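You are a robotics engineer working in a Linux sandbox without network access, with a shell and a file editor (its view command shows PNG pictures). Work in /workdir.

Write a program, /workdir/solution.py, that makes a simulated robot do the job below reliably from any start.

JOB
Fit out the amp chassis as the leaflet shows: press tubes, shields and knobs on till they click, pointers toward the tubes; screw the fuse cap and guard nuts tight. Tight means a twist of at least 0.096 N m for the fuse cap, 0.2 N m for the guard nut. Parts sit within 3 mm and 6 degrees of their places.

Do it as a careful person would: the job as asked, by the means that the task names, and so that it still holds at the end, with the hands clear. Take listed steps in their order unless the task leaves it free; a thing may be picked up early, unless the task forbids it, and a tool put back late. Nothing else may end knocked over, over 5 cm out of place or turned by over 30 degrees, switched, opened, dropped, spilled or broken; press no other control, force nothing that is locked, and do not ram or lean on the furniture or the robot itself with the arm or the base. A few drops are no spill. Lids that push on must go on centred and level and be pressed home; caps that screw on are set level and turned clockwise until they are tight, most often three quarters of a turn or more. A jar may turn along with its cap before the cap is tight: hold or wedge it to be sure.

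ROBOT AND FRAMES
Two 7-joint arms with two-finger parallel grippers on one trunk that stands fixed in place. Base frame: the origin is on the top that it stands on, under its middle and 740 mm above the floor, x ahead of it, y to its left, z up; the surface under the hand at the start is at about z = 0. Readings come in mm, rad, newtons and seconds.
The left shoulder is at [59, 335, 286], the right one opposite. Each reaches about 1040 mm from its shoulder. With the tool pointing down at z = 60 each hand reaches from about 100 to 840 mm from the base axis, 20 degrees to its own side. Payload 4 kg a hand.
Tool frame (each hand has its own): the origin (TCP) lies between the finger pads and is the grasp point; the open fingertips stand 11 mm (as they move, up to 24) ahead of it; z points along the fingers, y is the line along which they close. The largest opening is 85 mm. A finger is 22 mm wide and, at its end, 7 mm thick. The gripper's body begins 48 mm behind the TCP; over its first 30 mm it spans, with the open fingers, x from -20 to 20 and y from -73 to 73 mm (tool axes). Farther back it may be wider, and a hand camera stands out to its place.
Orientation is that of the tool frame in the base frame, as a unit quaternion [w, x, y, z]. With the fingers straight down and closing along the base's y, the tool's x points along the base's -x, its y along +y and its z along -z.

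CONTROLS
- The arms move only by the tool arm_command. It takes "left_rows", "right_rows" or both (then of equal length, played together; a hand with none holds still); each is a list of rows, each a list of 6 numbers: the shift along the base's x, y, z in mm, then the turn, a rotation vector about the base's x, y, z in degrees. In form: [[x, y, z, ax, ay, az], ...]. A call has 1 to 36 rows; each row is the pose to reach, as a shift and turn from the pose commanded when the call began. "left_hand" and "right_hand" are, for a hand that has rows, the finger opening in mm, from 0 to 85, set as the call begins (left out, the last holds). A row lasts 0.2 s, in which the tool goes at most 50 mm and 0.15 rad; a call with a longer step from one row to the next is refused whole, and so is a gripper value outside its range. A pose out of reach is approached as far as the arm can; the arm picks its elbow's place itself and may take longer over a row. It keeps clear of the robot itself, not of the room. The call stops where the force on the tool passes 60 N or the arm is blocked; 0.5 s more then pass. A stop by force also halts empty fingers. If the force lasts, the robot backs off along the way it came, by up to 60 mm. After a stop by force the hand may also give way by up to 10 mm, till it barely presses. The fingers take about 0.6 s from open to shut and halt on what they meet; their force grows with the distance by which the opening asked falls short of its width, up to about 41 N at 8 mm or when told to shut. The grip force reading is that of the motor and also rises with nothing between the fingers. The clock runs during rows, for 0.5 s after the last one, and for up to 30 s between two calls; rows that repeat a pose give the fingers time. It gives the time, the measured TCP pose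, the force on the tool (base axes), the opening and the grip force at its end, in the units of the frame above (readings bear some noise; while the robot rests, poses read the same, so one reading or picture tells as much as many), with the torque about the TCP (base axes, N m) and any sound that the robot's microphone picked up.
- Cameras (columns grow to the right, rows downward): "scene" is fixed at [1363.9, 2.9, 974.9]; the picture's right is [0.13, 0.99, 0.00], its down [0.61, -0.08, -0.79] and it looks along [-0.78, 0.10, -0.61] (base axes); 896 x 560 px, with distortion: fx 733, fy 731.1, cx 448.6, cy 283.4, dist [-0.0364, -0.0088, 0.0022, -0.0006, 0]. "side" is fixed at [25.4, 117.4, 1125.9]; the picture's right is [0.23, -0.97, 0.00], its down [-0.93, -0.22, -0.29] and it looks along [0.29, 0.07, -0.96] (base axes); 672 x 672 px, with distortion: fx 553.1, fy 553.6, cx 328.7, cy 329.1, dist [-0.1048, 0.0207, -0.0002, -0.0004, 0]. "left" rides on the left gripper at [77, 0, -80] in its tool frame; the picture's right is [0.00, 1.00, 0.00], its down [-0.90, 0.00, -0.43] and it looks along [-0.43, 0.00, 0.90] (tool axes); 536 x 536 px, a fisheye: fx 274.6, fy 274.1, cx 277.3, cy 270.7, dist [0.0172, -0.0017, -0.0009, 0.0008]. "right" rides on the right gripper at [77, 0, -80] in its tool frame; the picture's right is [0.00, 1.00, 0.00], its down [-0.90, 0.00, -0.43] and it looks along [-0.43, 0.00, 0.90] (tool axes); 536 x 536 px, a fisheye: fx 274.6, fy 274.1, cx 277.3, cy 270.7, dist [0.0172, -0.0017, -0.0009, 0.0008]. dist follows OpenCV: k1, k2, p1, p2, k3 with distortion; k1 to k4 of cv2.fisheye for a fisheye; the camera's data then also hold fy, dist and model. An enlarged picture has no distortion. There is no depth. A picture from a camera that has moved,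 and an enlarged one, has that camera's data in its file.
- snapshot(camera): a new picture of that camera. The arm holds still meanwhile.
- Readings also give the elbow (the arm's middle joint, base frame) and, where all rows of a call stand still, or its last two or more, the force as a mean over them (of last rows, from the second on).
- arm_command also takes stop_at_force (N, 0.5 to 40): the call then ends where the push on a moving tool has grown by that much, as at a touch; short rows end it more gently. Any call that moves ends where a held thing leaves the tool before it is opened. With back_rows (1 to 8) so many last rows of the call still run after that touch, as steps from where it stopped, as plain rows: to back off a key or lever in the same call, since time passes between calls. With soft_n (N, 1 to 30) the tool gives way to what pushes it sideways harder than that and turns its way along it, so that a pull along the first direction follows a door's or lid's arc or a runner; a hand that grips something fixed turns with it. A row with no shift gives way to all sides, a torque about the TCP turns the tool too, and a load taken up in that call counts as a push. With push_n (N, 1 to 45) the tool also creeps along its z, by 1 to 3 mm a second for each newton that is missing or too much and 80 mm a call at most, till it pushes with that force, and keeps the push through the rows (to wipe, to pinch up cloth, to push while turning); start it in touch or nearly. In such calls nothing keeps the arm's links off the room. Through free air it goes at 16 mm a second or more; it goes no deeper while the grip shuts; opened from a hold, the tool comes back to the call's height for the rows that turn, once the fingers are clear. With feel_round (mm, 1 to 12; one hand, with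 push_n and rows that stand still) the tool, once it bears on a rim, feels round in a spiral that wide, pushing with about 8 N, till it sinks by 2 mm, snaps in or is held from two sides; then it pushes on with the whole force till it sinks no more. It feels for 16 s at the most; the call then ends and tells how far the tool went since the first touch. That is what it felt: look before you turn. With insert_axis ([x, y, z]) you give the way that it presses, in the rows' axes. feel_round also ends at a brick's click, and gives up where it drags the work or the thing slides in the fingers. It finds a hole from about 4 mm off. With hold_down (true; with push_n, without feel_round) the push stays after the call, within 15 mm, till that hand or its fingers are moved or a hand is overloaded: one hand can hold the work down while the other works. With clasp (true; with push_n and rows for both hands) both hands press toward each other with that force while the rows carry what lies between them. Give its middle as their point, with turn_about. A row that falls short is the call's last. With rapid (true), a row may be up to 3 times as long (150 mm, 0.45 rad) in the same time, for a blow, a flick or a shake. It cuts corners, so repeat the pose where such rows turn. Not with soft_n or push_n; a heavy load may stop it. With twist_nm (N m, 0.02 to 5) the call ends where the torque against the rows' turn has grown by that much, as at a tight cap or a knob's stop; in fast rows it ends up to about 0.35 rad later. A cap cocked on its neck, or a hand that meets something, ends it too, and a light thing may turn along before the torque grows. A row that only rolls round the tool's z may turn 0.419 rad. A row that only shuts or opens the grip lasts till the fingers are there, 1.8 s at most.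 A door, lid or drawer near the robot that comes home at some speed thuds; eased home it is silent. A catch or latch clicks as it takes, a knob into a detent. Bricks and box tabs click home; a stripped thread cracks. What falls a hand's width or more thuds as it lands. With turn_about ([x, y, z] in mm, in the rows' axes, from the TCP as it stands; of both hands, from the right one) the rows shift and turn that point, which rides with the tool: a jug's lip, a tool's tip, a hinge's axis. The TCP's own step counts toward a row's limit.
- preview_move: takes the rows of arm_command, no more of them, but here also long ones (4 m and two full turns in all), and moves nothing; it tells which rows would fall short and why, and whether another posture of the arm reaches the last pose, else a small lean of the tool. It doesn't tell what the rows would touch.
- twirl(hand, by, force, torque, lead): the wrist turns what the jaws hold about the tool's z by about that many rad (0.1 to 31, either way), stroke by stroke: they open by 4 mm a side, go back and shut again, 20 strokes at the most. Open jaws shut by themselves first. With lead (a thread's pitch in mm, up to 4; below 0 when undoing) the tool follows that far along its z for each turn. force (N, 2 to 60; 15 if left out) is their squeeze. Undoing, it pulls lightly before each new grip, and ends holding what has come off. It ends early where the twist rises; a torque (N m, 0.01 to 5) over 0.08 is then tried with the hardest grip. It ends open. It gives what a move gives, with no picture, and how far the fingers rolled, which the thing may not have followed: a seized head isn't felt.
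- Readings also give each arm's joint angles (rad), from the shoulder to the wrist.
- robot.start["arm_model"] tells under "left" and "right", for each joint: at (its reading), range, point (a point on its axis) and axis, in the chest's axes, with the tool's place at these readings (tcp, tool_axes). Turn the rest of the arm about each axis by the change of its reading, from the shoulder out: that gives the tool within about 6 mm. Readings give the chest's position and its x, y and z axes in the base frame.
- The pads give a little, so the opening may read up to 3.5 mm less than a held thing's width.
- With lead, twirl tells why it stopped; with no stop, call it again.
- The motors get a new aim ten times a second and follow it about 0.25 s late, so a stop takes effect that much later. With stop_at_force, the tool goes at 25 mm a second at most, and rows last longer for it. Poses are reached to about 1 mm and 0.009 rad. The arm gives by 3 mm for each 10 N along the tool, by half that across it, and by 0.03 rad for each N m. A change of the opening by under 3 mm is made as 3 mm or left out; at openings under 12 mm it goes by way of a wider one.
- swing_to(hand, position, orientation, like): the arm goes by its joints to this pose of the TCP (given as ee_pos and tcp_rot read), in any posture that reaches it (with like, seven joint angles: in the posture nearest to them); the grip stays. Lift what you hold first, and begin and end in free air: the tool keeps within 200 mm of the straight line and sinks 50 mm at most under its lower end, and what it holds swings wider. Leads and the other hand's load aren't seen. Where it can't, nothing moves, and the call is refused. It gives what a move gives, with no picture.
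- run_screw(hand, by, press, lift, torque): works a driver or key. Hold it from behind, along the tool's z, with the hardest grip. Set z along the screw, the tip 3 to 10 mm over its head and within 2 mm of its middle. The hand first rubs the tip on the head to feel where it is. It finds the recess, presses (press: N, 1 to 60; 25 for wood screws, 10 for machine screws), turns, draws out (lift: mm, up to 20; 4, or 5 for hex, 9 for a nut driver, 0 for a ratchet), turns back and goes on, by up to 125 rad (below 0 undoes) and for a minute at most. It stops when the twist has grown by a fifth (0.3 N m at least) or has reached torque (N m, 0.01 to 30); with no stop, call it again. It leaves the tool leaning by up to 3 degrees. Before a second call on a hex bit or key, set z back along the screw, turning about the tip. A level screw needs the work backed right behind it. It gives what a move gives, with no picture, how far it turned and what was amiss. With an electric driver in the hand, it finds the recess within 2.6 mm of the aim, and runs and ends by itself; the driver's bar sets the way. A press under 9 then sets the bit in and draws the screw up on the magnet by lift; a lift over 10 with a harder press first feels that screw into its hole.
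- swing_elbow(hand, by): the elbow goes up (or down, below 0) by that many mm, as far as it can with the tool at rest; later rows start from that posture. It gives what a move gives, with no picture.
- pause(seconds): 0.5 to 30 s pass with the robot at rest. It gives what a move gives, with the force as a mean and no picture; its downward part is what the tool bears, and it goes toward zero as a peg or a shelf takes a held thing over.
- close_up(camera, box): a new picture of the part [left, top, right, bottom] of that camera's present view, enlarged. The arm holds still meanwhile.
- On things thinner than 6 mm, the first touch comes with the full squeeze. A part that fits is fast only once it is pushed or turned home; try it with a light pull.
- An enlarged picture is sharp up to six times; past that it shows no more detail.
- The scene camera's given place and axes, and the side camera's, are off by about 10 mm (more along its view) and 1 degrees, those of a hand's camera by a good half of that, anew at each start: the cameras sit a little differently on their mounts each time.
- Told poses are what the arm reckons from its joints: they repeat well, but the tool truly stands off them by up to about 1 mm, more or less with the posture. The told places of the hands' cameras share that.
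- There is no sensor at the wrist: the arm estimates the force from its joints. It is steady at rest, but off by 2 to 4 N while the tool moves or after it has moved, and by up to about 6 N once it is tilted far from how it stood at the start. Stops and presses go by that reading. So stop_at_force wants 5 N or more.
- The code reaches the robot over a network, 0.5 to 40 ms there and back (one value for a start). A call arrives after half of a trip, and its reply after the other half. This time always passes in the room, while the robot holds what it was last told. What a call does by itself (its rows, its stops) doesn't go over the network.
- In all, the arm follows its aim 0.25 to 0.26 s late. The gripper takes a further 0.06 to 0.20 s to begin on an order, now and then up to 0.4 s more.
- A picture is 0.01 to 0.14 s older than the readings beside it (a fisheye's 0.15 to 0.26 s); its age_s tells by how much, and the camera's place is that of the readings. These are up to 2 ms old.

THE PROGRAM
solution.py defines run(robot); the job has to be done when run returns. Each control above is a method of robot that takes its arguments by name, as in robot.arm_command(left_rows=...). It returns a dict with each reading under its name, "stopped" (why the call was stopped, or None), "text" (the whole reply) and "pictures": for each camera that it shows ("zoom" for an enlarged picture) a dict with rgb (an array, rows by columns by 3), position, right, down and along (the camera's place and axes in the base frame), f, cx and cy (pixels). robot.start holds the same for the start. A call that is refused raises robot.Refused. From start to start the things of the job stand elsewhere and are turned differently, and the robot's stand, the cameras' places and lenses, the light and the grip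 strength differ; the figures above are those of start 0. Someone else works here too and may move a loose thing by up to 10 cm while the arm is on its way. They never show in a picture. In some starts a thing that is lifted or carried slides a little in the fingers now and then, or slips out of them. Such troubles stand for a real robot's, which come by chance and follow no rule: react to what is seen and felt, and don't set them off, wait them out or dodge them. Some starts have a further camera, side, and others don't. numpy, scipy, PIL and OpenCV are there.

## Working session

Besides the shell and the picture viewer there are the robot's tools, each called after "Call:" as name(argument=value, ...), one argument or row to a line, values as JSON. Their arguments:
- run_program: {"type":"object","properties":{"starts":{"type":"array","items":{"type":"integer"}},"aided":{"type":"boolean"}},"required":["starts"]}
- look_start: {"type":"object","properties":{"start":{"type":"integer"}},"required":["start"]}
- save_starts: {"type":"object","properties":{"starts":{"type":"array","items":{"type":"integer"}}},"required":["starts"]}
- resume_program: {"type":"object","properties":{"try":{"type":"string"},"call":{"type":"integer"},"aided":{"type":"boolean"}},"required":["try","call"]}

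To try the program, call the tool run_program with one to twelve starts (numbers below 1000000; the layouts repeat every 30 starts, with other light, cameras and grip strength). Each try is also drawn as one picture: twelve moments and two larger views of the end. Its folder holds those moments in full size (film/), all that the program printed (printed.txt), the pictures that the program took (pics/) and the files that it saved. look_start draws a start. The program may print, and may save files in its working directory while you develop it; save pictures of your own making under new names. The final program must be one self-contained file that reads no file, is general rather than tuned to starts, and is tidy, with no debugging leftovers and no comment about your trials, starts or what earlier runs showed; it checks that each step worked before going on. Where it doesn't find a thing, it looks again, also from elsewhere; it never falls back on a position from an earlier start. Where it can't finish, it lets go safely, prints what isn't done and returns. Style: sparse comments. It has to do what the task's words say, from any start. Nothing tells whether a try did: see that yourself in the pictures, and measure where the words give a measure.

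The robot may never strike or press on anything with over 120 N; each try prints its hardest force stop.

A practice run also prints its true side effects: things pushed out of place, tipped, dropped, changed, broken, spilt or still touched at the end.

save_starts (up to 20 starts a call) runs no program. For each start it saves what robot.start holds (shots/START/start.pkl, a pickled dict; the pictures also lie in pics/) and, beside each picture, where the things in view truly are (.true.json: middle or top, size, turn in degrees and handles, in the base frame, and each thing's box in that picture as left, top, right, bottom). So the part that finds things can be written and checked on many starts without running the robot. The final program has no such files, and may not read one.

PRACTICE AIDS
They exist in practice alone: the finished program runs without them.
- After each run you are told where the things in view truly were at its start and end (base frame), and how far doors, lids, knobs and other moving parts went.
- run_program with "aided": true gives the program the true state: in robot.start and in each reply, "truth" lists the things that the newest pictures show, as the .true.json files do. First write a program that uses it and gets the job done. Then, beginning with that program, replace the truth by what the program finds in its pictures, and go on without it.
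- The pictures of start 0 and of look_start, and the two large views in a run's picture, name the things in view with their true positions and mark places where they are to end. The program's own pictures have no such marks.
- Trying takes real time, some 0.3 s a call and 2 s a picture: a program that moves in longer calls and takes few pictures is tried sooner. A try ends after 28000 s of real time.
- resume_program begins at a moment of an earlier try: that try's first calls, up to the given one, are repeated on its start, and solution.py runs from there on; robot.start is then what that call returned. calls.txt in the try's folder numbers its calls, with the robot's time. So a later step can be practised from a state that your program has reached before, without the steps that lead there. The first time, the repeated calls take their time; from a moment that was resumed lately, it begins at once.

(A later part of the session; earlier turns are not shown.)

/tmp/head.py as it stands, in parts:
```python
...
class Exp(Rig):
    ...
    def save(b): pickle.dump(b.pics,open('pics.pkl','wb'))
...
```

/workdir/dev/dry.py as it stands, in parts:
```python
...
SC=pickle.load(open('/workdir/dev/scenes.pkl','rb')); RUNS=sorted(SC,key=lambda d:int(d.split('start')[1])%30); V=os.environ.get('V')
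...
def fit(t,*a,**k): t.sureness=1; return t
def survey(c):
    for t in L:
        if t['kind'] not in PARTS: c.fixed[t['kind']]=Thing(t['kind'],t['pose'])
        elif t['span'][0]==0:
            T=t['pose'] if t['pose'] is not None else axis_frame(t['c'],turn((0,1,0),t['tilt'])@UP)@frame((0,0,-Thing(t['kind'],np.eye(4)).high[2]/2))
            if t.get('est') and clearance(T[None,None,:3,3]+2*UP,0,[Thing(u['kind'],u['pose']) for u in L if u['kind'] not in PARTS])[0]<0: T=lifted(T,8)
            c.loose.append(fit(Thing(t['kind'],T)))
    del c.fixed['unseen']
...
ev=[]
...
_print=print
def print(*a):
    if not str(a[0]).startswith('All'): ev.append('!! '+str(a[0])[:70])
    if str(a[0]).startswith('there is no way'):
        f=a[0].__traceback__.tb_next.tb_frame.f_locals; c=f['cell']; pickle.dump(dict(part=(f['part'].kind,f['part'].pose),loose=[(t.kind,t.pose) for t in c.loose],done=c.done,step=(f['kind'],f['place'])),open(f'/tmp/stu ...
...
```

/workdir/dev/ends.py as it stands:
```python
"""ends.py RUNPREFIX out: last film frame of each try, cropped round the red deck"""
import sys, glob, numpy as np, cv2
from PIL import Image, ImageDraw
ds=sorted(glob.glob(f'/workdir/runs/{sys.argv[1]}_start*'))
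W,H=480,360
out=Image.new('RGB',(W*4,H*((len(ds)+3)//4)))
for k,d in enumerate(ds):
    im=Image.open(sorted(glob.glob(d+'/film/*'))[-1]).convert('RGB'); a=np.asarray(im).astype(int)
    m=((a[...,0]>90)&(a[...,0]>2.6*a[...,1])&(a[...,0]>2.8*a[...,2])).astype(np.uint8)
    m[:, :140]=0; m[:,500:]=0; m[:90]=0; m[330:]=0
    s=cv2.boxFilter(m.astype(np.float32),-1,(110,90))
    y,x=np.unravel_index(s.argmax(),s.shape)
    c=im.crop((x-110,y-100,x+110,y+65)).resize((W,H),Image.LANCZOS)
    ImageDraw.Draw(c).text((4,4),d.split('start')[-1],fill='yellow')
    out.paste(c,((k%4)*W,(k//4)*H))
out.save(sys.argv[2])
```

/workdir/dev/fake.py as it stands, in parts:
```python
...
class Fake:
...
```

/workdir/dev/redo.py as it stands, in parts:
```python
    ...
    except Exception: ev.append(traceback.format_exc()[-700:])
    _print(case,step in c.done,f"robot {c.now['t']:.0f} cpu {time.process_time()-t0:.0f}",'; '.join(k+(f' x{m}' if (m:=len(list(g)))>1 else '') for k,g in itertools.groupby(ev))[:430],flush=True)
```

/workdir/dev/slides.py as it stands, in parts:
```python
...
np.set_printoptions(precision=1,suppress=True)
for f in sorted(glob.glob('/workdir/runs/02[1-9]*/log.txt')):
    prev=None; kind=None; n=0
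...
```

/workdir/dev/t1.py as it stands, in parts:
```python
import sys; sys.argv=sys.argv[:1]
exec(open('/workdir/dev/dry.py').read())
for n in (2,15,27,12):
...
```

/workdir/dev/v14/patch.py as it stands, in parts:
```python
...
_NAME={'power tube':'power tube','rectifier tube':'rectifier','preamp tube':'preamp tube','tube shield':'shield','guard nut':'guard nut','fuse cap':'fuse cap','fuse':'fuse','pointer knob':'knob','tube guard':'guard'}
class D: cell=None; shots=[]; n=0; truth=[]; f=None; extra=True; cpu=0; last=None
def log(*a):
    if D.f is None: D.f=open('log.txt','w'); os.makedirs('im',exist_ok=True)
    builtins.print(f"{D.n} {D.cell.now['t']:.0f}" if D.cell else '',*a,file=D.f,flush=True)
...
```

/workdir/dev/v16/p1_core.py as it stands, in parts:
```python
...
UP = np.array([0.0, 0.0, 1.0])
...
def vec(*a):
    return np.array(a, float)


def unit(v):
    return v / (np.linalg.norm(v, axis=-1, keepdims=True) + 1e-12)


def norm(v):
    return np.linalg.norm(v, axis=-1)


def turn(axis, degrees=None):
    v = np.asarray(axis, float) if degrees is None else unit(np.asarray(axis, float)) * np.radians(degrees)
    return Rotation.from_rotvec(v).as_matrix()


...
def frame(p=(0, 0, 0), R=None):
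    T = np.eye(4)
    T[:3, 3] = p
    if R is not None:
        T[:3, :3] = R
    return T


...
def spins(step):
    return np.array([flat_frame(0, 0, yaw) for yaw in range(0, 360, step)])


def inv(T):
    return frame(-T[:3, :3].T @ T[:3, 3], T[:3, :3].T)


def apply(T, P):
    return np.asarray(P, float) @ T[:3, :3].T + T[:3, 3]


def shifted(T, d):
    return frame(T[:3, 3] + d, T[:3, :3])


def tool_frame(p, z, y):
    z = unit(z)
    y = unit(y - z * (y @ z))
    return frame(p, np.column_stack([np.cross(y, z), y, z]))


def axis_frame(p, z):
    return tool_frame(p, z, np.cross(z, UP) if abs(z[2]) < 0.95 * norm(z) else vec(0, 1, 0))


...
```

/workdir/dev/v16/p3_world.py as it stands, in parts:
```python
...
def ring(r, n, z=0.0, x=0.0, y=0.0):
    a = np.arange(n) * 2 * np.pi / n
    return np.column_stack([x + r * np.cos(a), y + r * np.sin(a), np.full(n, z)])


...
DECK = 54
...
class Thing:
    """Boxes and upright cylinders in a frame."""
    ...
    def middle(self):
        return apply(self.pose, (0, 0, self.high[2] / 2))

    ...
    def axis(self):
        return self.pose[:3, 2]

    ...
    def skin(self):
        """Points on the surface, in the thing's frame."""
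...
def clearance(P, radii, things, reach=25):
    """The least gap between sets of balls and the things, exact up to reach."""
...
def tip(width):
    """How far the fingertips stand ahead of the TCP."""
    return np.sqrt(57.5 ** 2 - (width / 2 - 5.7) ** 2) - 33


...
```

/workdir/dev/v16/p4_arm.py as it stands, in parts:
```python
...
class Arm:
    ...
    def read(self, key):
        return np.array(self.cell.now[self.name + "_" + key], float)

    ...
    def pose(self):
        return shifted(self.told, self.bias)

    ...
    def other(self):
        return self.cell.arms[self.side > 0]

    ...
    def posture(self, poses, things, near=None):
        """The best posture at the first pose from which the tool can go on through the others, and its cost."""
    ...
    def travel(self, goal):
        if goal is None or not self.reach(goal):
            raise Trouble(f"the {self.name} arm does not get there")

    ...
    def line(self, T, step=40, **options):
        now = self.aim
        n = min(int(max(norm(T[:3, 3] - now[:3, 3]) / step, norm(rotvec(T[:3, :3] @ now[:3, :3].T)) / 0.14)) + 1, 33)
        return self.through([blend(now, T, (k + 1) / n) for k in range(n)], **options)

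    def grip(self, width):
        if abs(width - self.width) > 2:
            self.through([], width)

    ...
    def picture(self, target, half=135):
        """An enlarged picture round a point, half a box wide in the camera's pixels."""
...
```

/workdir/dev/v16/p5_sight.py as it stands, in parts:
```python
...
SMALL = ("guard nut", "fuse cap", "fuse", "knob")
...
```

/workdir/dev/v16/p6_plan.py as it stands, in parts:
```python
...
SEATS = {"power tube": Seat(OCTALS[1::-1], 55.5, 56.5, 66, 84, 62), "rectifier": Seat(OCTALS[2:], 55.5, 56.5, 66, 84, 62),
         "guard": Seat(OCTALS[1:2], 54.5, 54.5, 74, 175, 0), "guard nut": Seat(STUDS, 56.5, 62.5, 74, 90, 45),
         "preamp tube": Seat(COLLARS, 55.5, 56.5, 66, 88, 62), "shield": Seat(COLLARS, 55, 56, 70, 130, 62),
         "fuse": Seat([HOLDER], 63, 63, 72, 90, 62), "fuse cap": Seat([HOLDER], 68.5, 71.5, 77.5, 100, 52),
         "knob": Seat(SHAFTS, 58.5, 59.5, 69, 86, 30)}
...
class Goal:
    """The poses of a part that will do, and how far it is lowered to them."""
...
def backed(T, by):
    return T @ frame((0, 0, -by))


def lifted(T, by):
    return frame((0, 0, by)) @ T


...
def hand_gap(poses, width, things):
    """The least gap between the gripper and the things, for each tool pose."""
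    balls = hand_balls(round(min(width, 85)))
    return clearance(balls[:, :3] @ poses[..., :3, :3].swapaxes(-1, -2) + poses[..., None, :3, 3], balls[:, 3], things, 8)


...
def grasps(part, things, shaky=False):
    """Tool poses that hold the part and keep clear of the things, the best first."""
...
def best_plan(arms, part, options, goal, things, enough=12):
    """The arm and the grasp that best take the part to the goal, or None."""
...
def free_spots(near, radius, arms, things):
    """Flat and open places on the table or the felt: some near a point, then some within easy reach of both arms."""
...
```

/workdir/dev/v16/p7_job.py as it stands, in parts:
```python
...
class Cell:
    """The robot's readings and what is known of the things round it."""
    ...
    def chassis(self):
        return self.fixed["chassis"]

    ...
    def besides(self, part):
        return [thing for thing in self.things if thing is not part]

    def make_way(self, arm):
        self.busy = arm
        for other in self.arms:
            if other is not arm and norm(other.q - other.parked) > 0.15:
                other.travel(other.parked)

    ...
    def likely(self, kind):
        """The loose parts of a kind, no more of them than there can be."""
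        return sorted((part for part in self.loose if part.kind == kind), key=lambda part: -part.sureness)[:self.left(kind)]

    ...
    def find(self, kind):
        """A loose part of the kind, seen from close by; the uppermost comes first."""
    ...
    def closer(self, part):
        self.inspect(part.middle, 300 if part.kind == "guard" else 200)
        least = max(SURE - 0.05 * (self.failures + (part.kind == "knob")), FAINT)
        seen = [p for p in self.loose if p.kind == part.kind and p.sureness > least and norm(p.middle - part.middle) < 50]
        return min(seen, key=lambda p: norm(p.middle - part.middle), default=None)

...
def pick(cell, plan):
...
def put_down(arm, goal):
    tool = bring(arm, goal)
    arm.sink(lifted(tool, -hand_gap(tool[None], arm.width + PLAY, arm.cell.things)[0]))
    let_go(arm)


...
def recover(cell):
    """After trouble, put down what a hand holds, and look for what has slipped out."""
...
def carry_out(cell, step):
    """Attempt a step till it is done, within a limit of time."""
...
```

```bash
cd /workdir; for r in runs/02[1258]_start*; do grep -H -B3 "slipped out" $r/log.txt 2>/dev/null | grep -v "pic " | cut -c1-260 | sed 's#runs/##; s#/log.txt##' | tail -40 | grep -B1 "slipped" | grep -v "^--" ; done | grep -v "!! the" | cut -c1-230
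```

```text
022_start22-983 2340    arm_c r install pick [150.  -34.1  85.9] d [  0.3  -0.1 -23.2] F [ 0.6 -0.2 -0.7] Mz-0.04 w0.0 stopped in row 11 (right hand): the held thing left the tool; the commanded pose is now the measured one | [148
022_start28-635 1540    swing l put_down bring [363.8 244.3  97.8] d [-144.7  -27.5   33.4] F [-2.4  0.2 -2.3] Mz-0.29 w21.3 stopped (left hand): the held thing left the tool; the commanded pose is now the measured one | [365.1 24
022_start28-681 1649    arm_c r install pick [380.9 184.1  81.9] d [  0.3  -0.3 -41.9] F [ 0.4  0.4 -0.5] Mz0.02 w22.0 stopped in row 7 (right hand): the held thing left the tool; the commanded pose is now the measured one | [386.
025_start600-150 359    arm_c l install pick [152.   -5.6  58. ] d [  0.5   0.2 -42.8] F [-0.1 -1.3 -2.7] Mz0.11 w22.4 stopped in row 6 (left hand): the held thing left the tool; the commanded pose is now the measured one | [150.5
025_start600-289 676    arm_c r install pick [ 334.  -335.2  150.3] d [ -0.2   0.1 -44.1] F [ 1.4  0.4 -2.5] Mz-0.06 w36.4 stopped in row 6 (right hand): the held thing left the tool; the commanded pose is now the measured one | [
025_start600-380 911    swing r insert bring [ 519.4 -204.8  334.4] d [ 24.3   5.9 -78.3] F [-0.5 -1.6  0.5] Mz-0.05 w14.4 heard: thud stopped (right hand): the held thing left the tool; the commanded pose is now the measured one 
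025_start604-360 836 TEXT ["right joints allow a turn about the tool's z of: [2.094, -6.283]", 'the right tool went since the first touch: [-3.4, 2.4, -2.5]', 'stopped in row 3 (right hand): the held thing left the tool; the comma
025_start606-1054 2466    swing r insert bring [ 386.3 -349.5  386.8] d [ 138.2 -319.6  202.2] F [-1.4  2.9  1. ] Mz-0.26 w0.0 heard: thud stopped (right hand): the held thing left the tool; the commanded pose is now the measured 
025_start608-831 2078    swing r put_down bring [ 453.8 -278.9   72.8] d [-5.9 -1.5 -0.1] F [ 1.1 -1.1 -0.8] Mz0.02 w14.0 stopped (right hand): the held thing left the tool; the commanded pose is now the measured one | [ 444.1 -28
028_start631-618 1508    swing r insert bring [247.9 280.  158.4] d [ -49.8  307.7 -166.1] F [-0.6 -0.1  0.6] Mz0.08 w21.2 stopped (right hand): the held thing left the tool; the commanded pose is now the measured one | [254.8 311
028_start631-1004 2400    swing r insert bring [ 359.3 -428.4  405.6] d [  63.8 -334.1  238.8] F [-2.4 -1.9 -1.8] Mz-0.06 w0.0 heard: thud stopped (right hand): the held thing left the tool; the commanded pose is now the measured 
028_start643-882 2209    swing l insert bring [ 371.6 -374.4  112.7] d [ 165.2 -187.8  -77.2] F [0.5 1.1 1.5] Mz0.04 w14.1 stopped (left hand): the held thing left the tool; the commanded pose is now the measured one | [ 374.6 -37
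```

```bash
cd /workdir; for r in runs/02[1258]_start*; do echo "$(basename $r): $(grep -h '!!' $r/log.txt | sed 's/.*!! //' | cut -c1-44 | sort | uniq -c | sed 's/^ *//' | tr '\n' ';')"; done | cut -c1-330
```

```text
021_start11: 1 Not done: preamp tube, preamp tube, preamp t;1 the preamp tube had to be moved;6 there is no way to take the next part;
021_start12: 1 Not done: preamp tube, shield, shield, shiel;1 no rectifier is to be found;1 the power tube does not go into its seat;8 the preamp tube does not go into its seat;2 the preamp tube had to be moved;1 the preamp tube is not where it was;1 the rectifier does not go into its seat;
021_start13: 1 Not done: guard, guard nut, guard nut, pream;4 no guard is to be found;1 no rectifier is to be found;
021_start14: 1 Not done: rectifier, guard, guard nut, guard;4 no rectifier is to be found;
021_start15: 1 Not done: guard, guard nut, guard nut, pream;4 no guard is to be found;1 no rectifier is to be found;1 the rectifier does not go into its seat;
021_start16: 1 Not done: rectifier, guard, guard nut, guard;4 no rectifier is to be found;
021_start17: 1 All parts are fitted.;1 no rectifier is to be found;1 the preamp tube is not where it was;
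021_start18: 1 Not done: guard, guard nut, guard nut, pream;4 no guard is to be found;1 no rectifier is to be found;
022_start19: 1 All parts are fitted.;
022_start20: 1 All parts are fitted.;
022_start21: 1 All parts are fitted.;1 the fingers missed the knob;
022_start22: 1 All parts are fitted.;1 the knob slipped out of the fingers;
022_start23: 1 All parts are fitted.;1 the fuse cap is not where it was;
022_start24: 1 All parts are fitted.;1 the fingers missed the guard nut;
022_start26: 1 All parts are fitted.;1 the shield is not where it was;
022_start27: 1 Not done: knob;12 there is no way to take the next part;
022_start28: 1 All parts are fitted.;1 the fingers missed the shield;1 the shield had to be moved;2 the shield slipped out of the fingers;
022_start29: 1 All parts are fitted.;
022_start41: 1 All parts are fitted.;
022_start55: 1 All parts are fitted.;1 the fingers missed the fuse cap;
025_start600: 1 All parts are fitted.;1 the fingers missed the guard nut;1 the guard nut slipped out of the fingers;1 the guard slipped out of the fingers;1 the power tube slipped out of the fingers;
025_start601: 1 All parts are fitted.;
025_start602: 1 Not done: shield, fuse, fuse cap, knob, knob;12 the fingers missed the shield;1 the shield had to be moved;1 there is no way to take the next part;
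025_start603: 1 All parts are fitted.;1 the knob points the wrong way;1 the shield is not where it was;
025_start604: 1 All parts are fitted.;1 the fingers missed the guard nut;1 the guard nut slipped out of the fingers;
025_start605: 1 All parts are fitted.;1 the fingers missed the knob;
025_start606: 1 Not done: knob;5 the fingers missed the knob;1 the knob does not click;2 the knob had to be moved;1 the knob slipped out of the fingers;2 the preamp tube does not give way;
025_start607: 1 All parts are fitted.;
025_start608: 1 All parts are fitted.;1 the fuse cap slipped out of the fingers;
025_start609: 1 All parts are fitted.;
025_start610: 1 All parts are fitted.;1 the power tube is not where it was;
025_start618: 1 Not done: knob;6 the fingers missed the knob;2 the knob had to be moved;1 the preamp tube is not where it was;
028_start631: 1 All parts are fitted.;1 the fingers missed the shield;1 the knob slipped out of the fingers;1 the shield slipped out of the fingers;
028_start632: 1 Not done: guard, guard nut, guard nut, pream;4 no guard is to be found;1 the guard does not go into its seat;
028_start636: 1 All parts are fitted.;
028_start642: 1 All parts are fitted.;1 the fingers missed the shield;
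028_start643: 1 All parts are fitted.;1 the fuse cap slipped out of the fingers;
028_start644: 1 All parts are fitted.;
028_start645: 1 Not done: guard nut, guard nut, preamp tube,;7 the guard nut does not go into its seat;2 the guard nut had to be moved;2 the left arm does not get there;
028_start646: 1 All parts are fitted.;
028_start647: 1 All parts are fitted.;1 the fingers missed the knob;1 the fingers missed the preamp tube;
028_start648: 1 All parts are fitted.;4 the fingers missed the preamp tube;1 the preamp tube had to be moved;1 the preamp tube is not where it was;1 the shield is not where it was;
028_start649: 1 All parts are fitted.;1 the fingers missed the power tube;1 the shield is not where it was;
028_start657: 1 All parts are fitted.;1 the fingers missed the knob;1 the fingers missed the preamp tube;
```

```bash
cd /workdir/dev
cat > drops.py <<'E'
# dry run of parts dropped at random: drops.py zone first last   (zone: deck | table)
import sys; zone=sys.argv[1]; cases=[int(a) for a in sys.argv[2:]]; cases=range(*cases) if len(cases)==2 else cases; sys.argv=sys.argv[:1]
exec(open('/workdir/dev/dry.py').read())
POSES=[('guard nut',(0,0,1)),('guard nut',(0,0,-1)),('knob',(0,0,1)),('knob',(-.553,.833,0)),('guard nut',(0,0,1)),('knob',(.54,-.84,0)),('fuse cap',(1,0,0)),('fuse cap',(0,0,1)),('fuse',(1,0,0)),('preamp tube',(1,0,0)),('shield',(1,0,0)),('power tube',(1,0,0)),('guard nut',(1,0,0))]
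steps=[(k,p) for k,s in SEATS.items() for p in s.places]
def case(i):
    global L,n
    kind,up=POSES[i%len(POSES)]; rng=np.random.default_rng(i+(zone=='table')*10000); n=int(rng.integers(30)); mine=[s for s in steps if s[0]==kind]; step=mine[rng.integers(len(mine))]
    L=SC[RUNS[n]]; r=Fake(n); c=Cell(r); c.survey(); c.done=steps[:steps.index(step)]; c.loose=[p for p in c.loose if list(SEATS).index(p.kind)>list(SEATS).index(kind)]
    for _ in range(900):
        p=apply(c.chassis.pose,np.r_[rng.uniform(-100,100),rng.uniform(-200,200),DECK] if zone=='deck' else np.r_[rng.uniform(-220,220),rng.uniform(-450,450),8*rng.integers(2)])
        t=fit(Thing(kind,frame(p,turn(UP,rng.uniform(0,360))@axis_frame(UP,unit(vec(*up)))[:3,:3].T))); t.pose=lifted(t.pose,p[2]-apply(t.pose,t.skin())[:,2].min()); P=apply(t.pose,t.skin())
        if clearance(P[None],0,c.things)[0]>-.5 and clearance(t.middle[None,None]*(1,1,0)+(p[2]-1)*UP,0,c.things)[0]<0 and t.middle[0]>100: break
    c.loose.append(t); n=f'{zone}{i}'
    return c,t,step
for i in cases:
    c,t,step=case(i); ev.clear(); t0=time.process_time(); where=apply(inv(c.chassis.pose),t.middle); a=c.chassis.pose[:3,:3].T@t.axis
    try: carry_out(c,step)
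    except KeyError: pass
    except Exception: ev.append(traceback.format_exc()[-700:])
    _print(i,'OK ' if step in c.done else 'BAD',t.kind,a*10,where,f"robot {c.now['t']:.0f} cpu {time.process_time()-t0:.0f}",'; '.join(k+(f' x{m}' if (m:=len(list(g)))>1 else '') for k,g in itertools.groupby(ev))[:200],flush=True)
E
(timeout 560 python3 drops.py deck 0 78 > /tmp/dk0.txt 2>&1 &); timeout 560 python3 drops.py deck 78 156 > /tmp/dk1.txt 2>&1; sleep 20; cat /tmp/dk0.txt /tmp/dk1.txt | awk '{print $2}' | sort | uniq -c; grep -h BAD /tmp/dk0.txt /tmp/dk1.txt | cut -c1-170
```

```text
     23 BAD
    102 OK
2 BAD knob [ 0.  0. 10.] [-40. 126.  64.] robot 39 cpu 4 !! there is no way to take the next part
15 BAD knob [ 0.  0. 10.] [-31. -17.  64.] robot 37 cpu 5 !! there is no way to take the next part
18 BAD knob [7. 7. 0.] [23. -3. 66.] robot 39 cpu 11 !! there is no way to take the next part
29 BAD knob [-1. 10.  0.] [ 0. 18. 67.] robot 37 cpu 15 !! there is no way to take the next part
32 BAD fuse cap [-10.   3.   0.] [ 23. 135.  66.] robot 48 cpu 20 !! there is no way to take the next part
33 BAD fuse cap [ 0.  0. 10.] [ 14. 163.  65.] robot 41 cpu 10 !! there is no way to take the next part
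40 BAD guard nut [  0.   0. -10.] [ 38. 169.  60.] robot 91 cpu 16 PUSH preamp tube 143; !! there is no way to take the next part
41 BAD knob [ 0.  0. 10.] [ 46. 144.  64.] robot 44 cpu 4 !! there is no way to take the next part
42 BAD knob [-3. -9.  0.] [-16. 134.  67.] robot 40 cpu 9 !! there is no way to take the next part
85 BAD fuse cap [ 0.  0. 10.] [ -6. -15.  65.] robot 53 cpu 9 !! there is no way to take the next part
93 BAD knob [ 0.  0. 10.] [  9. -16.  64.] robot 39 cpu 7 !! there is no way to take the next part
96 BAD knob [8. 5. 0.] [15. 80. 66.] robot 32 cpu 9 !! there is no way to take the next part
99 BAD fuse [-2. 10.  0.] [20. 43. 57.] robot 25 cpu 7 !! there is no way to take the next part
105 BAD guard nut [  0.   0. -10.] [ -21. -118.   60.] robot 69 cpu 7 !! there is no way to take the next part
106 BAD knob [ 0.  0. 10.] [ 43. -40.  64.] robot 39 cpu 2 !! there is no way to take the next part
107 BAD knob [ -1. -10.   0.] [-6. -9. 67.] robot 60 cpu 25 !! there is no way to take the next part
109 BAD knob [10. -0.  0.] [11. 17. 66.] robot 39 cpu 7 !! there is no way to take the next part
112 BAD fuse [ -2. -10.   0.] [-50. -91.  57.] robot 41 cpu 7 !! there is no way to take the next part
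117 BAD guard nut [ 0.  0. 10.] [ -22. -127.   60.] robot 51 cpu 9 !! there is no way to take the next part
122 BAD knob [ 3. 10.  0.] [-62. -39.  66.] robot 41 cpu 5 !! there is no way to take the next part
146 BAD knob [-5.  8.  0.] [-30. -21.  67.] robot 43 cpu 15 !! there is no way to take the next part
150 BAD fuse cap [ 0.  0. 10.] [37. 93. 65.] robot 36 cpu 3 !! there is no way to take the next part
151 BAD fuse [-4. -9.  0.] [-34.  69.  57.] robot 41 cpu 5 !! there is no way to take the next part
```

```bash
cd /workdir/dev; (timeout 560 python3 drops.py table 0 91 > /tmp/tb0.txt 2>&1 &); timeout 560 python3 drops.py table 91 182 > /tmp/tb1.txt 2>&1; sleep 15; cat /tmp/tb0.txt /tmp/tb1.txt | awk '{print $2}' | sort | uniq -c; grep -h BAD /tmp/tb0.txt /tmp/tb1.txt | cut -c1-200
```

```text
      4 BAD
    121 OK
27 BAD guard nut [  0.   0. -10.] [  18. -294.    6.] robot 439 cpu 36 PUT knob t0>0 s0 w11; PUT fuse t0>90 s52 w6; PUT fuse cap t89>90 s105 w24; PUT fuse cap t90>0 s90 w24; PUT fuse cap t0>0 s0 w24; 
132 BAD knob [ 0.  0. 10.] [119. 139.  10.] robot 42 cpu 4 !! there is no way to take the next part
164 BAD fuse [-6.  8.  0.] [117. -68.   3.] robot 46 cpu 9 !! there is no way to take the next part
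170 BAD guard nut [  0.   0. -10.] [ -74. -334.    6.] robot 157 cpu 19 PUT knob t0>0 s0 w11; PUT knob t0>0 s45 w32; !! there is no way to take the next part
```

```bash
cd /workdir/dev; cat > x5.py <<'E'
# drag-by-the-top practice
D.extra=False
def drag(c,part,force,along=False,length=24):
    part=c.closer(part)
    if not part: return log('X gone')
    things=c.besides(part); skin=apply(part.pose,part.skin()); top=skin[:,2].max(); best=[]
    ways=[s*unit(part.axis*(1,1,0)) for s in(1,-1)] if part.axis[2]<.5 else ring(1,8)
    for way,yaw,arm in itertools.product(ways,(0,90,180,270),c.arms):
        if clearance((skin+length*way+3*UP)[None],0,things)[0]<1 or clearance((skin+length/2*way+3*UP)[None],0,things)[0]<1: continue
        T=backed(tool_frame(vec(*part.middle[:2],top+2),-UP,turn(UP,yaw)@way),tip(0)); E=shifted(T,length*way)
        g=hand_gap(np.array([T,E,backed(T,40)]),0,things).min()
        if g>4:
            q,e=arm.posture([backed(T,60),T,E,backed(E,60)],things+arm.other.aside)
            if q is not None: best.append((e+norm(arm.pose[:3,3]-T[:3,3])/300,arm,q,T,way))
    if not best: return log('X noway',part.kind)
    _,arm,q,T,way=min(best,key=lambda b:b[0]); c.make_way(arm); arm.grip(0); arm.travel(q); arm.picture(part.middle,100)
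    def where(): return min((t for t in D.truth if _NAME.get(t['name'])==part.kind),key=lambda t:norm(part.middle-t['centre']),default=dict(centre=(0,0,0),tilt=0))
    a=where(); arm.line(backed(T,45)); arm.line(lifted(T,-6),step=3,stop_at_force=6); z=arm.pose[2,3]-T[2,3]; f0=arm.read('force')
    arm.line(shifted(arm.aim,length*way),step=3,push_n=force); f=arm.read('force'); z2=arm.pose[2,3]-T[2,3]; arm.line(backed(arm.aim,60),step=10); arm.picture(part.middle,120)
    part.pose=shifted(part.pose,length*way/2); b=where(); d=np.array(b['centre'])-a['centre']
    builtins.print(f"{part.kind} z{a['centre'][2]:.0f} tilt{a['tilt']:.0f}>{b['tilt']:.0f} F{force} went {d@way:.0f} {norm(d):.0f} (off {norm(part.middle-b['centre']):.0f}) z{z:.1f} {z2:.1f} f{f@way:.1f} {f[2]:.1f}")
    return part
def job(robot):
    c=Cell(robot); c.survey()
    def attempt(f,*a):
        try: return f(*a)
        except Trouble as e: log('!!',e); recover(c)
    def onto(kind,at):
        part=c.find(kind); g=Goal((c.chassis.pose@frame((*at,DECK)) if at else frame(free_spots(part.middle*(0,1,0),40,c.arms,c.things)[0]))@spins(15),slant=110); plan=best_plan(c.arms,part,c.grasps(part),g,c.besides(part))
        if plan: pick(c,plan); put_down(plan.arm,g); return part
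    for kind in ('guard nut','fuse cap','shield','preamp tube'):
        for p in sorted(c.likely(kind),key=lambda p:p.axis[2])[:1]:
            if kind in SMALL or p.axis[2]<.2: attempt(drag,c,p,6)
    for kind,at in (('guard nut',(58,-35)),('knob',(10,105)),('fuse cap',(15,-5))):
        if p:=attempt(onto,kind,at):
            for f in (4,9): p=p and attempt(drag,c,p,f)
_run=job
E
python3 build.py ../net3.pkl 20 dev x5.py; grep -n "def tool_frame" -A6 p1_core.py
```

```text
88070 183880
76:def tool_frame(p, z, y):
77-    z = unit(z)
78-    y = unit(y - z * (y @ z))
79-    return frame(p, np.column_stack([np.cross(y, z), y, z]))
80-
81-
82-def axis_frame(p, z):
```

Call:
run_program(
  starts=[90,94,97],
  aided=true,
)

```text
start 90: the program ran to its end; ended at 703 s after 312 calls; force stops 0; side effects: none; picture: runs/030_start90/film.png
truly, at the start (base frame, mm): amp chassis middle [325.0, 70.0, 66.0], turned -90.0 degrees; tube guard middle [334.0, -336.0, 66.0], turned 179.0 degrees; fuse middle [395.0, -205.0, 24.0], turned -90.0 degrees; rectifier tube middle [392.0, 415.0, 62.0], turned -90.0 degrees; power tube middle [353.0, 530.0, 16.0], turned 84.0 degrees; power tube middle [561.0, 459.0, 16.0], turned -36.0 degrees; guard nut middle [494.0, -211.0, 15.0], turned 113.0 degrees; guard nut middle [471.0, -281.0, 15.0], turned -170.0 degrees; preamp tube middle [470.0, 346.0, 10.0], turned -24.0 degrees; preamp tube middle [452.0, 450.0, 15.0], turned -72.0 degrees; preamp tube middle [353.0, 291.0, 10.0], turned -88.0 degrees; tube shield middle [110.0, 495.0, 16.0], turned 150.0 degrees; tube shield middle [255.0, 415.0, 39.0], turned -90.0 degrees; tube shield middle [167.0, 367.0, 16.0], turned 79.0 degrees; fuse cap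 middle [381.0, -233.0, 20.0], turned -90.0 degrees; pointer knob middle [232.0, -202.0, 19.0], turned -73.0 degrees
truly, at the end (base frame, mm): amp chassis middle [325.0, 70.0, 66.0], turned -90.0 degrees; tube guard middle [334.0, -336.0, 66.0], turned 179.0 degrees; fuse middle [395.0, -205.0, 24.0], turned -90.0 degrees; rectifier tube middle [392.0, 415.0, 62.0], turned -90.0 degrees; power tube middle [353.0, 530.0, 16.0], turned 84.0 degrees; power tube middle [561.0, 459.0, 16.0], turned -36.0 degrees; guard nut middle [494.0, -235.0, 15.0], turned 113.0 degrees; guard nut middle [357.0, 29.0, 61.0], turned -131.0 degrees; preamp tube middle [470.0, 346.0, 10.0], turned -24.0 degrees; preamp tube middle [453.0, 450.0, 15.0], turned -74.0 degrees; preamp tube middle [353.0, 291.0, 10.0], turned -88.0 degrees; tube shield middle [110.0, 495.0, 16.0], turned 150.0 degrees; tube shield middle [255.0, 415.0, 39.0], turned -90.0 degrees; tube shield middle [167.0, 367.0, 16.0], turned 79.0 degrees; fuse cap middle [325.0, 58.0, 66.0], turned -89.0 degrees; pointer knob middle [232.0, -202.0, 19.0], turned -73.0 degrees
guard nut z15 tilt0>0 F6 went 24 24 (off 13) z-3.5 -3.2 f-1.7 4.1
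fuse cap z20 tilt0>0 F6 went 23 23 (off 12) z-3.5 -3.3 f-1.6 5.7
preamp tube z15 tilt107>107 F6 went 1 1 (off 11) z-5.6 -13.9 f2.3 3.5
guard nut z61 tilt0>0 F4 went 17 17 (off 5) z-2.3 -2.5 f-0.2 3.2
guard nut z61 tilt0>0 F9 went 23 23 (off 10) z-2.4 -2.3 f-4.7 9.5
knob z19 tilt0>0 F4 went 0 0 (off 388) z-5.1 -13.2 f1.4 -0.3
knob z19 tilt0>0 F9 went 0 0 (off 382) z-6.3 -7.3 f1.6 8.7
fuse cap z66 tilt0>0 F4 went 22 22 (off 9) z-2.2 -2.5 f-3.9 4.0
fuse cap z66 tilt0>0 F9 went 23 23 (off 11) z-2.4 -2.7 f-1.7 7.9

start 94: the program ran to its end; ended at 587 s after 283 calls; force stops 0; side effects: none; picture: runs/030_start94/film.png
truly, at the start (base frame, mm): amp chassis middle [325.0, -180.0, 66.0], turned -90.0 degrees; tube guard middle [365.0, -582.0, 66.0], turned 0.0 degrees; fuse middle [395.0, -455.0, 24.0], turned -90.0 degrees; rectifier tube middle [392.0, 165.0, 62.0], turned -90.0 degrees; power tube middle [392.0, 230.0, 57.0], turned -90.0 degrees; power tube middle [524.0, 99.0, 16.0], turned -168.0 degrees; guard nut middle [525.0, -451.0, 7.0], turned 139.0 degrees; guard nut middle [460.0, -512.0, 15.0], turned -90.0 degrees; preamp tube middle [385.0, 283.0, 10.0], turned 91.0 degrees; preamp tube middle [486.0, 267.0, 10.0], turned -160.0 degrees; preamp tube middle [461.0, 165.0, 10.0], turned -17.0 degrees; tube shield middle [42.0, 227.0, 16.0], turned -86.0 degrees; tube shield middle [109.0, 132.0, 16.0], turned 131.0 degrees; tube shield middle [220.0, 97.0, 24.0], turned 7.0 degrees; fuse cap middle [445.0, -435.0, 20.0], turned 67.0 degrees; pointer knob middle [232.0, -429.0, 19.0], turned 57.0 degrees
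truly, at the end (base frame, mm): amp chassis middle [325.0, -180.0, 66.0], turned -90.0 degrees; tube guard middle [365.0, -582.0, 66.0], turned 0.0 degrees; fuse middle [395.0, -455.0, 24.0], turned -90.0 degrees; rectifier tube middle [392.0, 165.0, 62.0], turned -90.0 degrees; power tube middle [392.0, 230.0, 57.0], turned -90.0 degrees; power tube middle [524.0, 99.0, 16.0], turned -168.0 degrees; guard nut middle [543.0, -467.0, 7.0], turned 139.0 degrees; guard nut middle [420.0, -231.0, 61.0], turned -72.0 degrees; preamp tube middle [385.0, 283.0, 10.0], turned 91.0 degrees; preamp tube middle [486.0, 267.0, 10.0], turned -160.0 degrees; preamp tube middle [466.0, 181.0, 10.0], turned -17.0 degrees; tube shield middle [42.0, 227.0, 16.0], turned -86.0 degrees; tube shield middle [109.0, 132.0, 16.0], turned 131.0 degrees; tube shield middle [220.0, 97.0, 24.0], turned 7.0 degrees; fuse cap middle [341.0, -138.0, 66.0], turned 111.0 degrees; pointer knob middle [232.0, -429.0, 19.0], turned 57.0 degrees
guard nut z7 tilt0>0 F6 went 24 24 (off 11) z-3.2 -3.3 f-0.5 6.0
fuse cap z20 tilt0>0 F6 went 23 23 (off 9) z-3.3 -3.4 f-3.3 6.6
preamp tube z10 tilt91>91 F6 went 17 17 (off 6) z-2.6 -3.0 f-5.0 8.2
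guard nut z61 tilt0>0 F4 went 21 21 (off 9) z-3.0 -3.2 f-2.2 5.4
guard nut z61 tilt0>0 F9 went 22 22 (off 9) z-3.2 -3.4 f-4.5 8.9
knob z19 tilt0>0 F4 went 0 0 (off 365) z-5.9 -10.5 f-1.3 -1.2
knob z19 tilt0>0 F9 went 0 0 (off 365) z-5.9 -12.4 f1.3 -1.9
fuse cap z66 tilt0>0 F4 went 24 24 (off 13) z-3.3 -3.5 f-3.9 6.5
fuse cap z66 tilt0>0 F9 went 23 23 (off 13) z-3.4 -3.5 f-4.4 8.1

start 97: the program ran to its end; ended at 698 s after 315 calls; force stops 0; side effects: none; picture: runs/030_start97/film.png
truly, at the start (base frame, mm): amp chassis middle [331.0, 27.0, 66.0], turned -89.0 degrees; tube guard middle [365.0, -382.0, 66.0], turned 0.0 degrees; fuse middle [395.0, -255.0, 24.0], turned -90.0 degrees; rectifier tube middle [399.0, 356.0, 62.0], turned -92.0 degrees; power tube middle [535.0, 430.0, 16.0], turned -172.0 degrees; power tube middle [397.0, 291.0, 57.0], turned -92.0 degrees; guard nut middle [454.0, -288.0, 15.0], turned 165.0 degrees; guard nut middle [520.0, -292.0, 8.0], turned 39.0 degrees; preamp tube middle [334.0, 423.0, 47.0], turned -92.0 degrees; preamp tube middle [374.0, 484.0, 10.0], turned 90.0 degrees; preamp tube middle [330.0, 293.0, 47.0], turned -92.0 degrees; tube shield middle [209.0, 467.0, 16.0], turned 113.0 degrees; tube shield middle [262.0, 360.0, 39.0], turned -92.0 degrees; tube shield middle [229.0, 309.0, 24.0], turned -38.0 degrees; fuse cap middle [481.0, -232.0, 20.0], turned 83.0 degrees; pointer knob middle [262.0, -312.0, 19.0], turned 174.0 degrees
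truly, at the end (base frame, mm): amp chassis middle [331.0, 27.0, 66.0], turned -89.0 degrees; tube guard middle [365.0, -382.0, 66.0], turned 0.0 degrees; fuse middle [395.0, -255.0, 24.0], turned -90.0 degrees; rectifier tube middle [399.0, 356.0, 62.0], turned -92.0 degrees; power tube middle [535.0, 430.0, 16.0], turned -172.0 degrees; power tube middle [397.0, 291.0, 57.0], turned -92.0 degrees; guard nut middle [402.0, -19.0, 61.0], turned -178.0 degrees; guard nut middle [523.0, -290.0, 7.0], turned 43.0 degrees; preamp tube middle [334.0, 423.0, 47.0], turned -92.0 degrees; preamp tube middle [391.0, 483.0, 10.0], turned 90.0 degrees; preamp tube middle [330.0, 293.0, 47.0], turned -92.0 degrees; tube shield middle [209.0, 467.0, 16.0], turned 113.0 degrees; tube shield middle [262.0, 360.0, 39.0], turned -92.0 degrees; tube shield middle [229.0, 309.0, 24.0], turned -38.0 degrees; fuse cap middle [314.0, 20.0, 66.0], turned 38.0 degrees; pointer knob middle [262.0, -312.0, 19.0], turned 174.0 degrees
guard nut z8 tilt14>0 F6 went 1 4 (off 12) z-2.7 -12.1 f-1.8 1.3
fuse cap z20 tilt0>32 F6 went 16 17 (off 5) z-3.1 -3.0 f-1.7 3.6
preamp tube z10 tilt90>91 F6 went 17 17 (off 5) z-2.6 -2.7 f-5.0 6.2
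guard nut z61 tilt0>0 F4 went 7 7 (off 5) z-2.9 -2.6 f-3.2 4.2
guard nut z61 tilt0>0 F9 went 23 23 (off 11) z-2.4 -2.6 f-5.3 10.6
knob z19 tilt0>0 F4 went 0 0 (off 465) z-2.2 -1.0 f-0.4 5.8
knob z19 tilt0>0 F9 went 0 0 (off 449) z-2.5 -1.0 f-2.7 11.3
fuse cap z66 tilt0>0 F4 went 23 23 (off 11) z-2.5 -2.4 f-2.0 4.1
fuse cap z66 tilt0>0 F9 went 24 24 (off 13) z-2.5 -2.5 f-3.5 8.7
```

```bash
cd /workdir; for s in 90 94 97; do echo == $s; grep -n "closer knob" -A14 runs/030_start$s/log.txt | grep -E "closer knob|pic .* drag|drag" | cut -c1-170 | tail -24; done
```

```text
== 90
242:213 479 == closer knob [ 339.2 -189.2   18.6] -> [ 336.8 -187.6   18.6] t0.0 s0.53
270:238 544 == closer knob [335.3 176.6  68.7] -> [333.3 175.2  67.9] t14.1 s0.46
271-239 547    swing l attempt drag [335.5 174.7 168.2] d [-0.7 -0.4  0. ] F [ 0.1 -1.2 -0.3] Mz-0.15 w0.0  
272-240 547    pic 78 drag
273-241 548    arm_c l attempt drag [336.4 174.7 153.3] d [ 0.1 -0.4  0.1] F [ 0.5 -1.4 -0.8] Mz0.09 w0.0  
274-242 552    arm_c l attempt drag [336.5 174.7 103.1] d [ 0.2 -0.4  0.9] F [ 2.5 -1.8  2. ] Mz-0.08 w0.0  
275-243 554    arm_c l attempt drag [353.1 157.9  95. ] d [-0.1 -0.2 -7.2] F [ 0.6 -1.4 -0.3] Mz-0.17 w0.0  
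276-244 556    arm_c l attempt drag [353.2 158.4 155.3] d [0.2 0.5 0.3] F [ 1.3 -1.6 -0.2] Mz-0.04 w0.0  
277-245 556    pic 79 drag
284:251 566 == closer knob [344.7 166.6  67.1] -> [333.1 173.6  68.3] t15.8 s0.49
285-252 568    swing l attempt drag [335.8 173.3 169.4] d [-0.2 -0.7  0.4] F [-0.2 -2.1  0.3] Mz0.03 w0.0  
286-253 568    pic 83 drag
287-254 569    arm_c l attempt drag [336.4 173.8 154. ] d [ 0.4 -0.2  0. ] F [ 2.1 -0.5 -0.9] Mz0.01 w0.0  
288-255 573    arm_c l attempt drag [336.1 173.8 102.7] d [ 0.1 -0.2 -0.3] F [ 1.5 -1.5  0.9] Mz-0.08 w0.0  
289-256 575    arm_c l attempt drag [335.1 150.  101.7] d [-0.9  0.  -1.3] F [-0.8 -1.6  8.7] Mz-0.17 w0.0  
290-257 577    arm_c l attempt drag [336.2 150.  158.3] d [ 1.   0.3 -3.4] F [ 1.2 -0.8 -0.6] Mz-0.12 w0.0  
291-258 577    pic 84 drag
== 94
223:194 421 == closer knob [ 352.7 -450.3   18.6] -> [ 350.5 -448.8   18.6] t0.0 s0.57
245:213 460 == closer knob [335.6 -76.9  69.9] -> [333.8 -77.2  68. ] t14.7 s0.52
246-214 462    arm_c r drag grip [345.5 -78.8 181.6] d [-0.2  0.3  0.1] F [ 0.  -1.  -1.8] Mz-0.03 w0.0  
247-215 465    swing r attempt drag [336.1 -76.9 168.8] d [-0.5  0.3  0.3] F [ 0.5  0.4 -1.9] Mz-0.11 w0.0  
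248-216 465    pic 78 drag
249-217 466    arm_c r attempt drag [336.7 -77.7 153.9] d [ 0.1 -0.5  0.4] F [ 0.4 -0.8 -2.2] Mz0.04 w0.0  
250-218 470    arm_c r attempt drag [336.8 -77.4 102.6] d [ 0.2 -0.2  0.1] F [ 0.1  1.1 -1.7] Mz-0.07 w0.0  
251-219 472    arm_c r attempt drag [354.2 -94.7  98. ] d [ 0.6 -0.6 -4.5] F [-0.8  1.  -1.2] Mz-0.05 w0.0  
252-220 474    arm_c r attempt drag [353.9 -94.2 158.8] d [-0.5  0.6  0.8] F [ 0.5  0.  -2.6] Mz-0.10 w0.0  
253-221 474    pic 79 drag
260:227 484 == closer knob [345.2 -85.6  67.3] -> [333.8 -77.2  68.2] t13.6 s0.47
261-228 486    swing r attempt drag [336.4 -77.2 168.2] d [-0.2 -0.1 -0.2] F [ 0.5 -0.4 -2.1] Mz0.02 w0.0  
262-229 486    pic 83 drag
263-230 487    arm_c r attempt drag [336.5 -77.1 152.8] d [-0.1  0.  -0.6] F [-0.3  0.  -0.5] Mz-0.08 w0.0  
264-231 491    arm_c r attempt drag [336.7 -77.7 102.5] d [ 0.1 -0.6  0.1] F [ 0.4 -0.3 -0.6] Mz0.02 w0.0  
265-232 493    arm_c r attempt drag [353.5 -94.4  96. ] d [-0.1 -0.3 -6.4] F [ 1.3 -0.6 -1.9] Mz0.01 w0.0  
266-233 495    arm_c r attempt drag [354.3 -94.8 156.9] d [ 0.6 -0.2  0.9] F [-0.4 -0.6 -2.5] Mz-0.15 w0.0  
267-234 495    pic 84 drag
== 97
243:214 473 == closer knob [ 339.  -287.8   18.6] -> [ 340.2 -287.9   18.6] t0.0 s0.59
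269:237 534 == closer knob [341.  132.1  64.8] -> [344.1 132.5  64.6] t0.0 s0.45
270-238 536    arm_c l drag grip [351.1 134.3 176.1] d [-0.   0.1 -0.2] F [-1.3 -1.1  0.7] Mz0.14 w0.0  
271-239 538    swing l attempt drag [340.9 132.5 161.8] d [-0.3  0.2  0.5] F [-0.6 -0.1 -1.3] Mz0.17 w0.0  
272-240 538    pic 78 drag
273-241 538    arm_c l attempt drag [340.8 132.5 146.2] d [-0.4  0.2 -0.1] F [-0.7  0.2  0.3] Mz0.06 w0.0  
274-242 543    arm_c l attempt drag [341.4 132.4  99.1] d [0.2 0.1 3.8] F [-0.3 -0.9  1. ] Mz0.08 w0.0 stopped in row 17 (left hand): the force on the tool changed by as 
275-243 545    arm_c l attempt drag [341.9 156.4 100.3] d [0.5 0.  1.2] F [-1.6 -0.4  5.8] Mz0.07 w0.0  
276-244 547    arm_c l attempt drag [340.8 156.2 158.4] d [-1.  -0.4 -1.9] F [-0.2  1.6 -1.1] Mz0.16 w0.0  
277-245 547    pic 79 drag
284:251 562 == closer knob [341.1 144.4  64.6] -> [344.4 134.6  64.6] t0.0 s0.41
285-252 565    swing l attempt drag [342.1 135.  161.3] d [0.7 0.1 0. ] F [-0.9  0.4 -1.6] Mz0.11 w0.0  
286-253 565    pic 83 drag
287-254 566    arm_c l attempt drag [340.8 135.2 146.4] d [-0.6  0.3  0. ] F [-1.8  0.3  0.2] Mz0.13 w0.0  
288-255 570    arm_c l attempt drag [341.  135.1  98.9] d [-0.4  0.2  3.5] F [-0.7  0.4  0.9] Mz0.31 w0.0 stopped in row 17 (left hand): the force on the tool changed by 
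289-256 572    arm_c l attempt drag [359.4 117.3 100.4] d [ 1.4 -0.8  1.5] F [-1.8  2.  11.3] Mz0.03 w0.0  
290-257 574    arm_c l attempt drag [358.1 118.5 155.9] d [-1.1  1.1 -4.5] F [-1.1  0.3 -0.7] Mz0.20 w0.0  
291-258 574    pic 84 drag
```

```bash
cd /workdir; python3 - <<'E'
from PIL import Image
out=Image.new('RGB',(1600,800))
for r,s in enumerate((97,94)):
    for k,i in enumerate((78,79,83,84)):
        out.paste(Image.open(f'runs/030_start{s}/im/{i}.jpg').resize((400,400)),(k*400,r*400))
out.save('view/drag.png')
E
```

```text
(no output)
```

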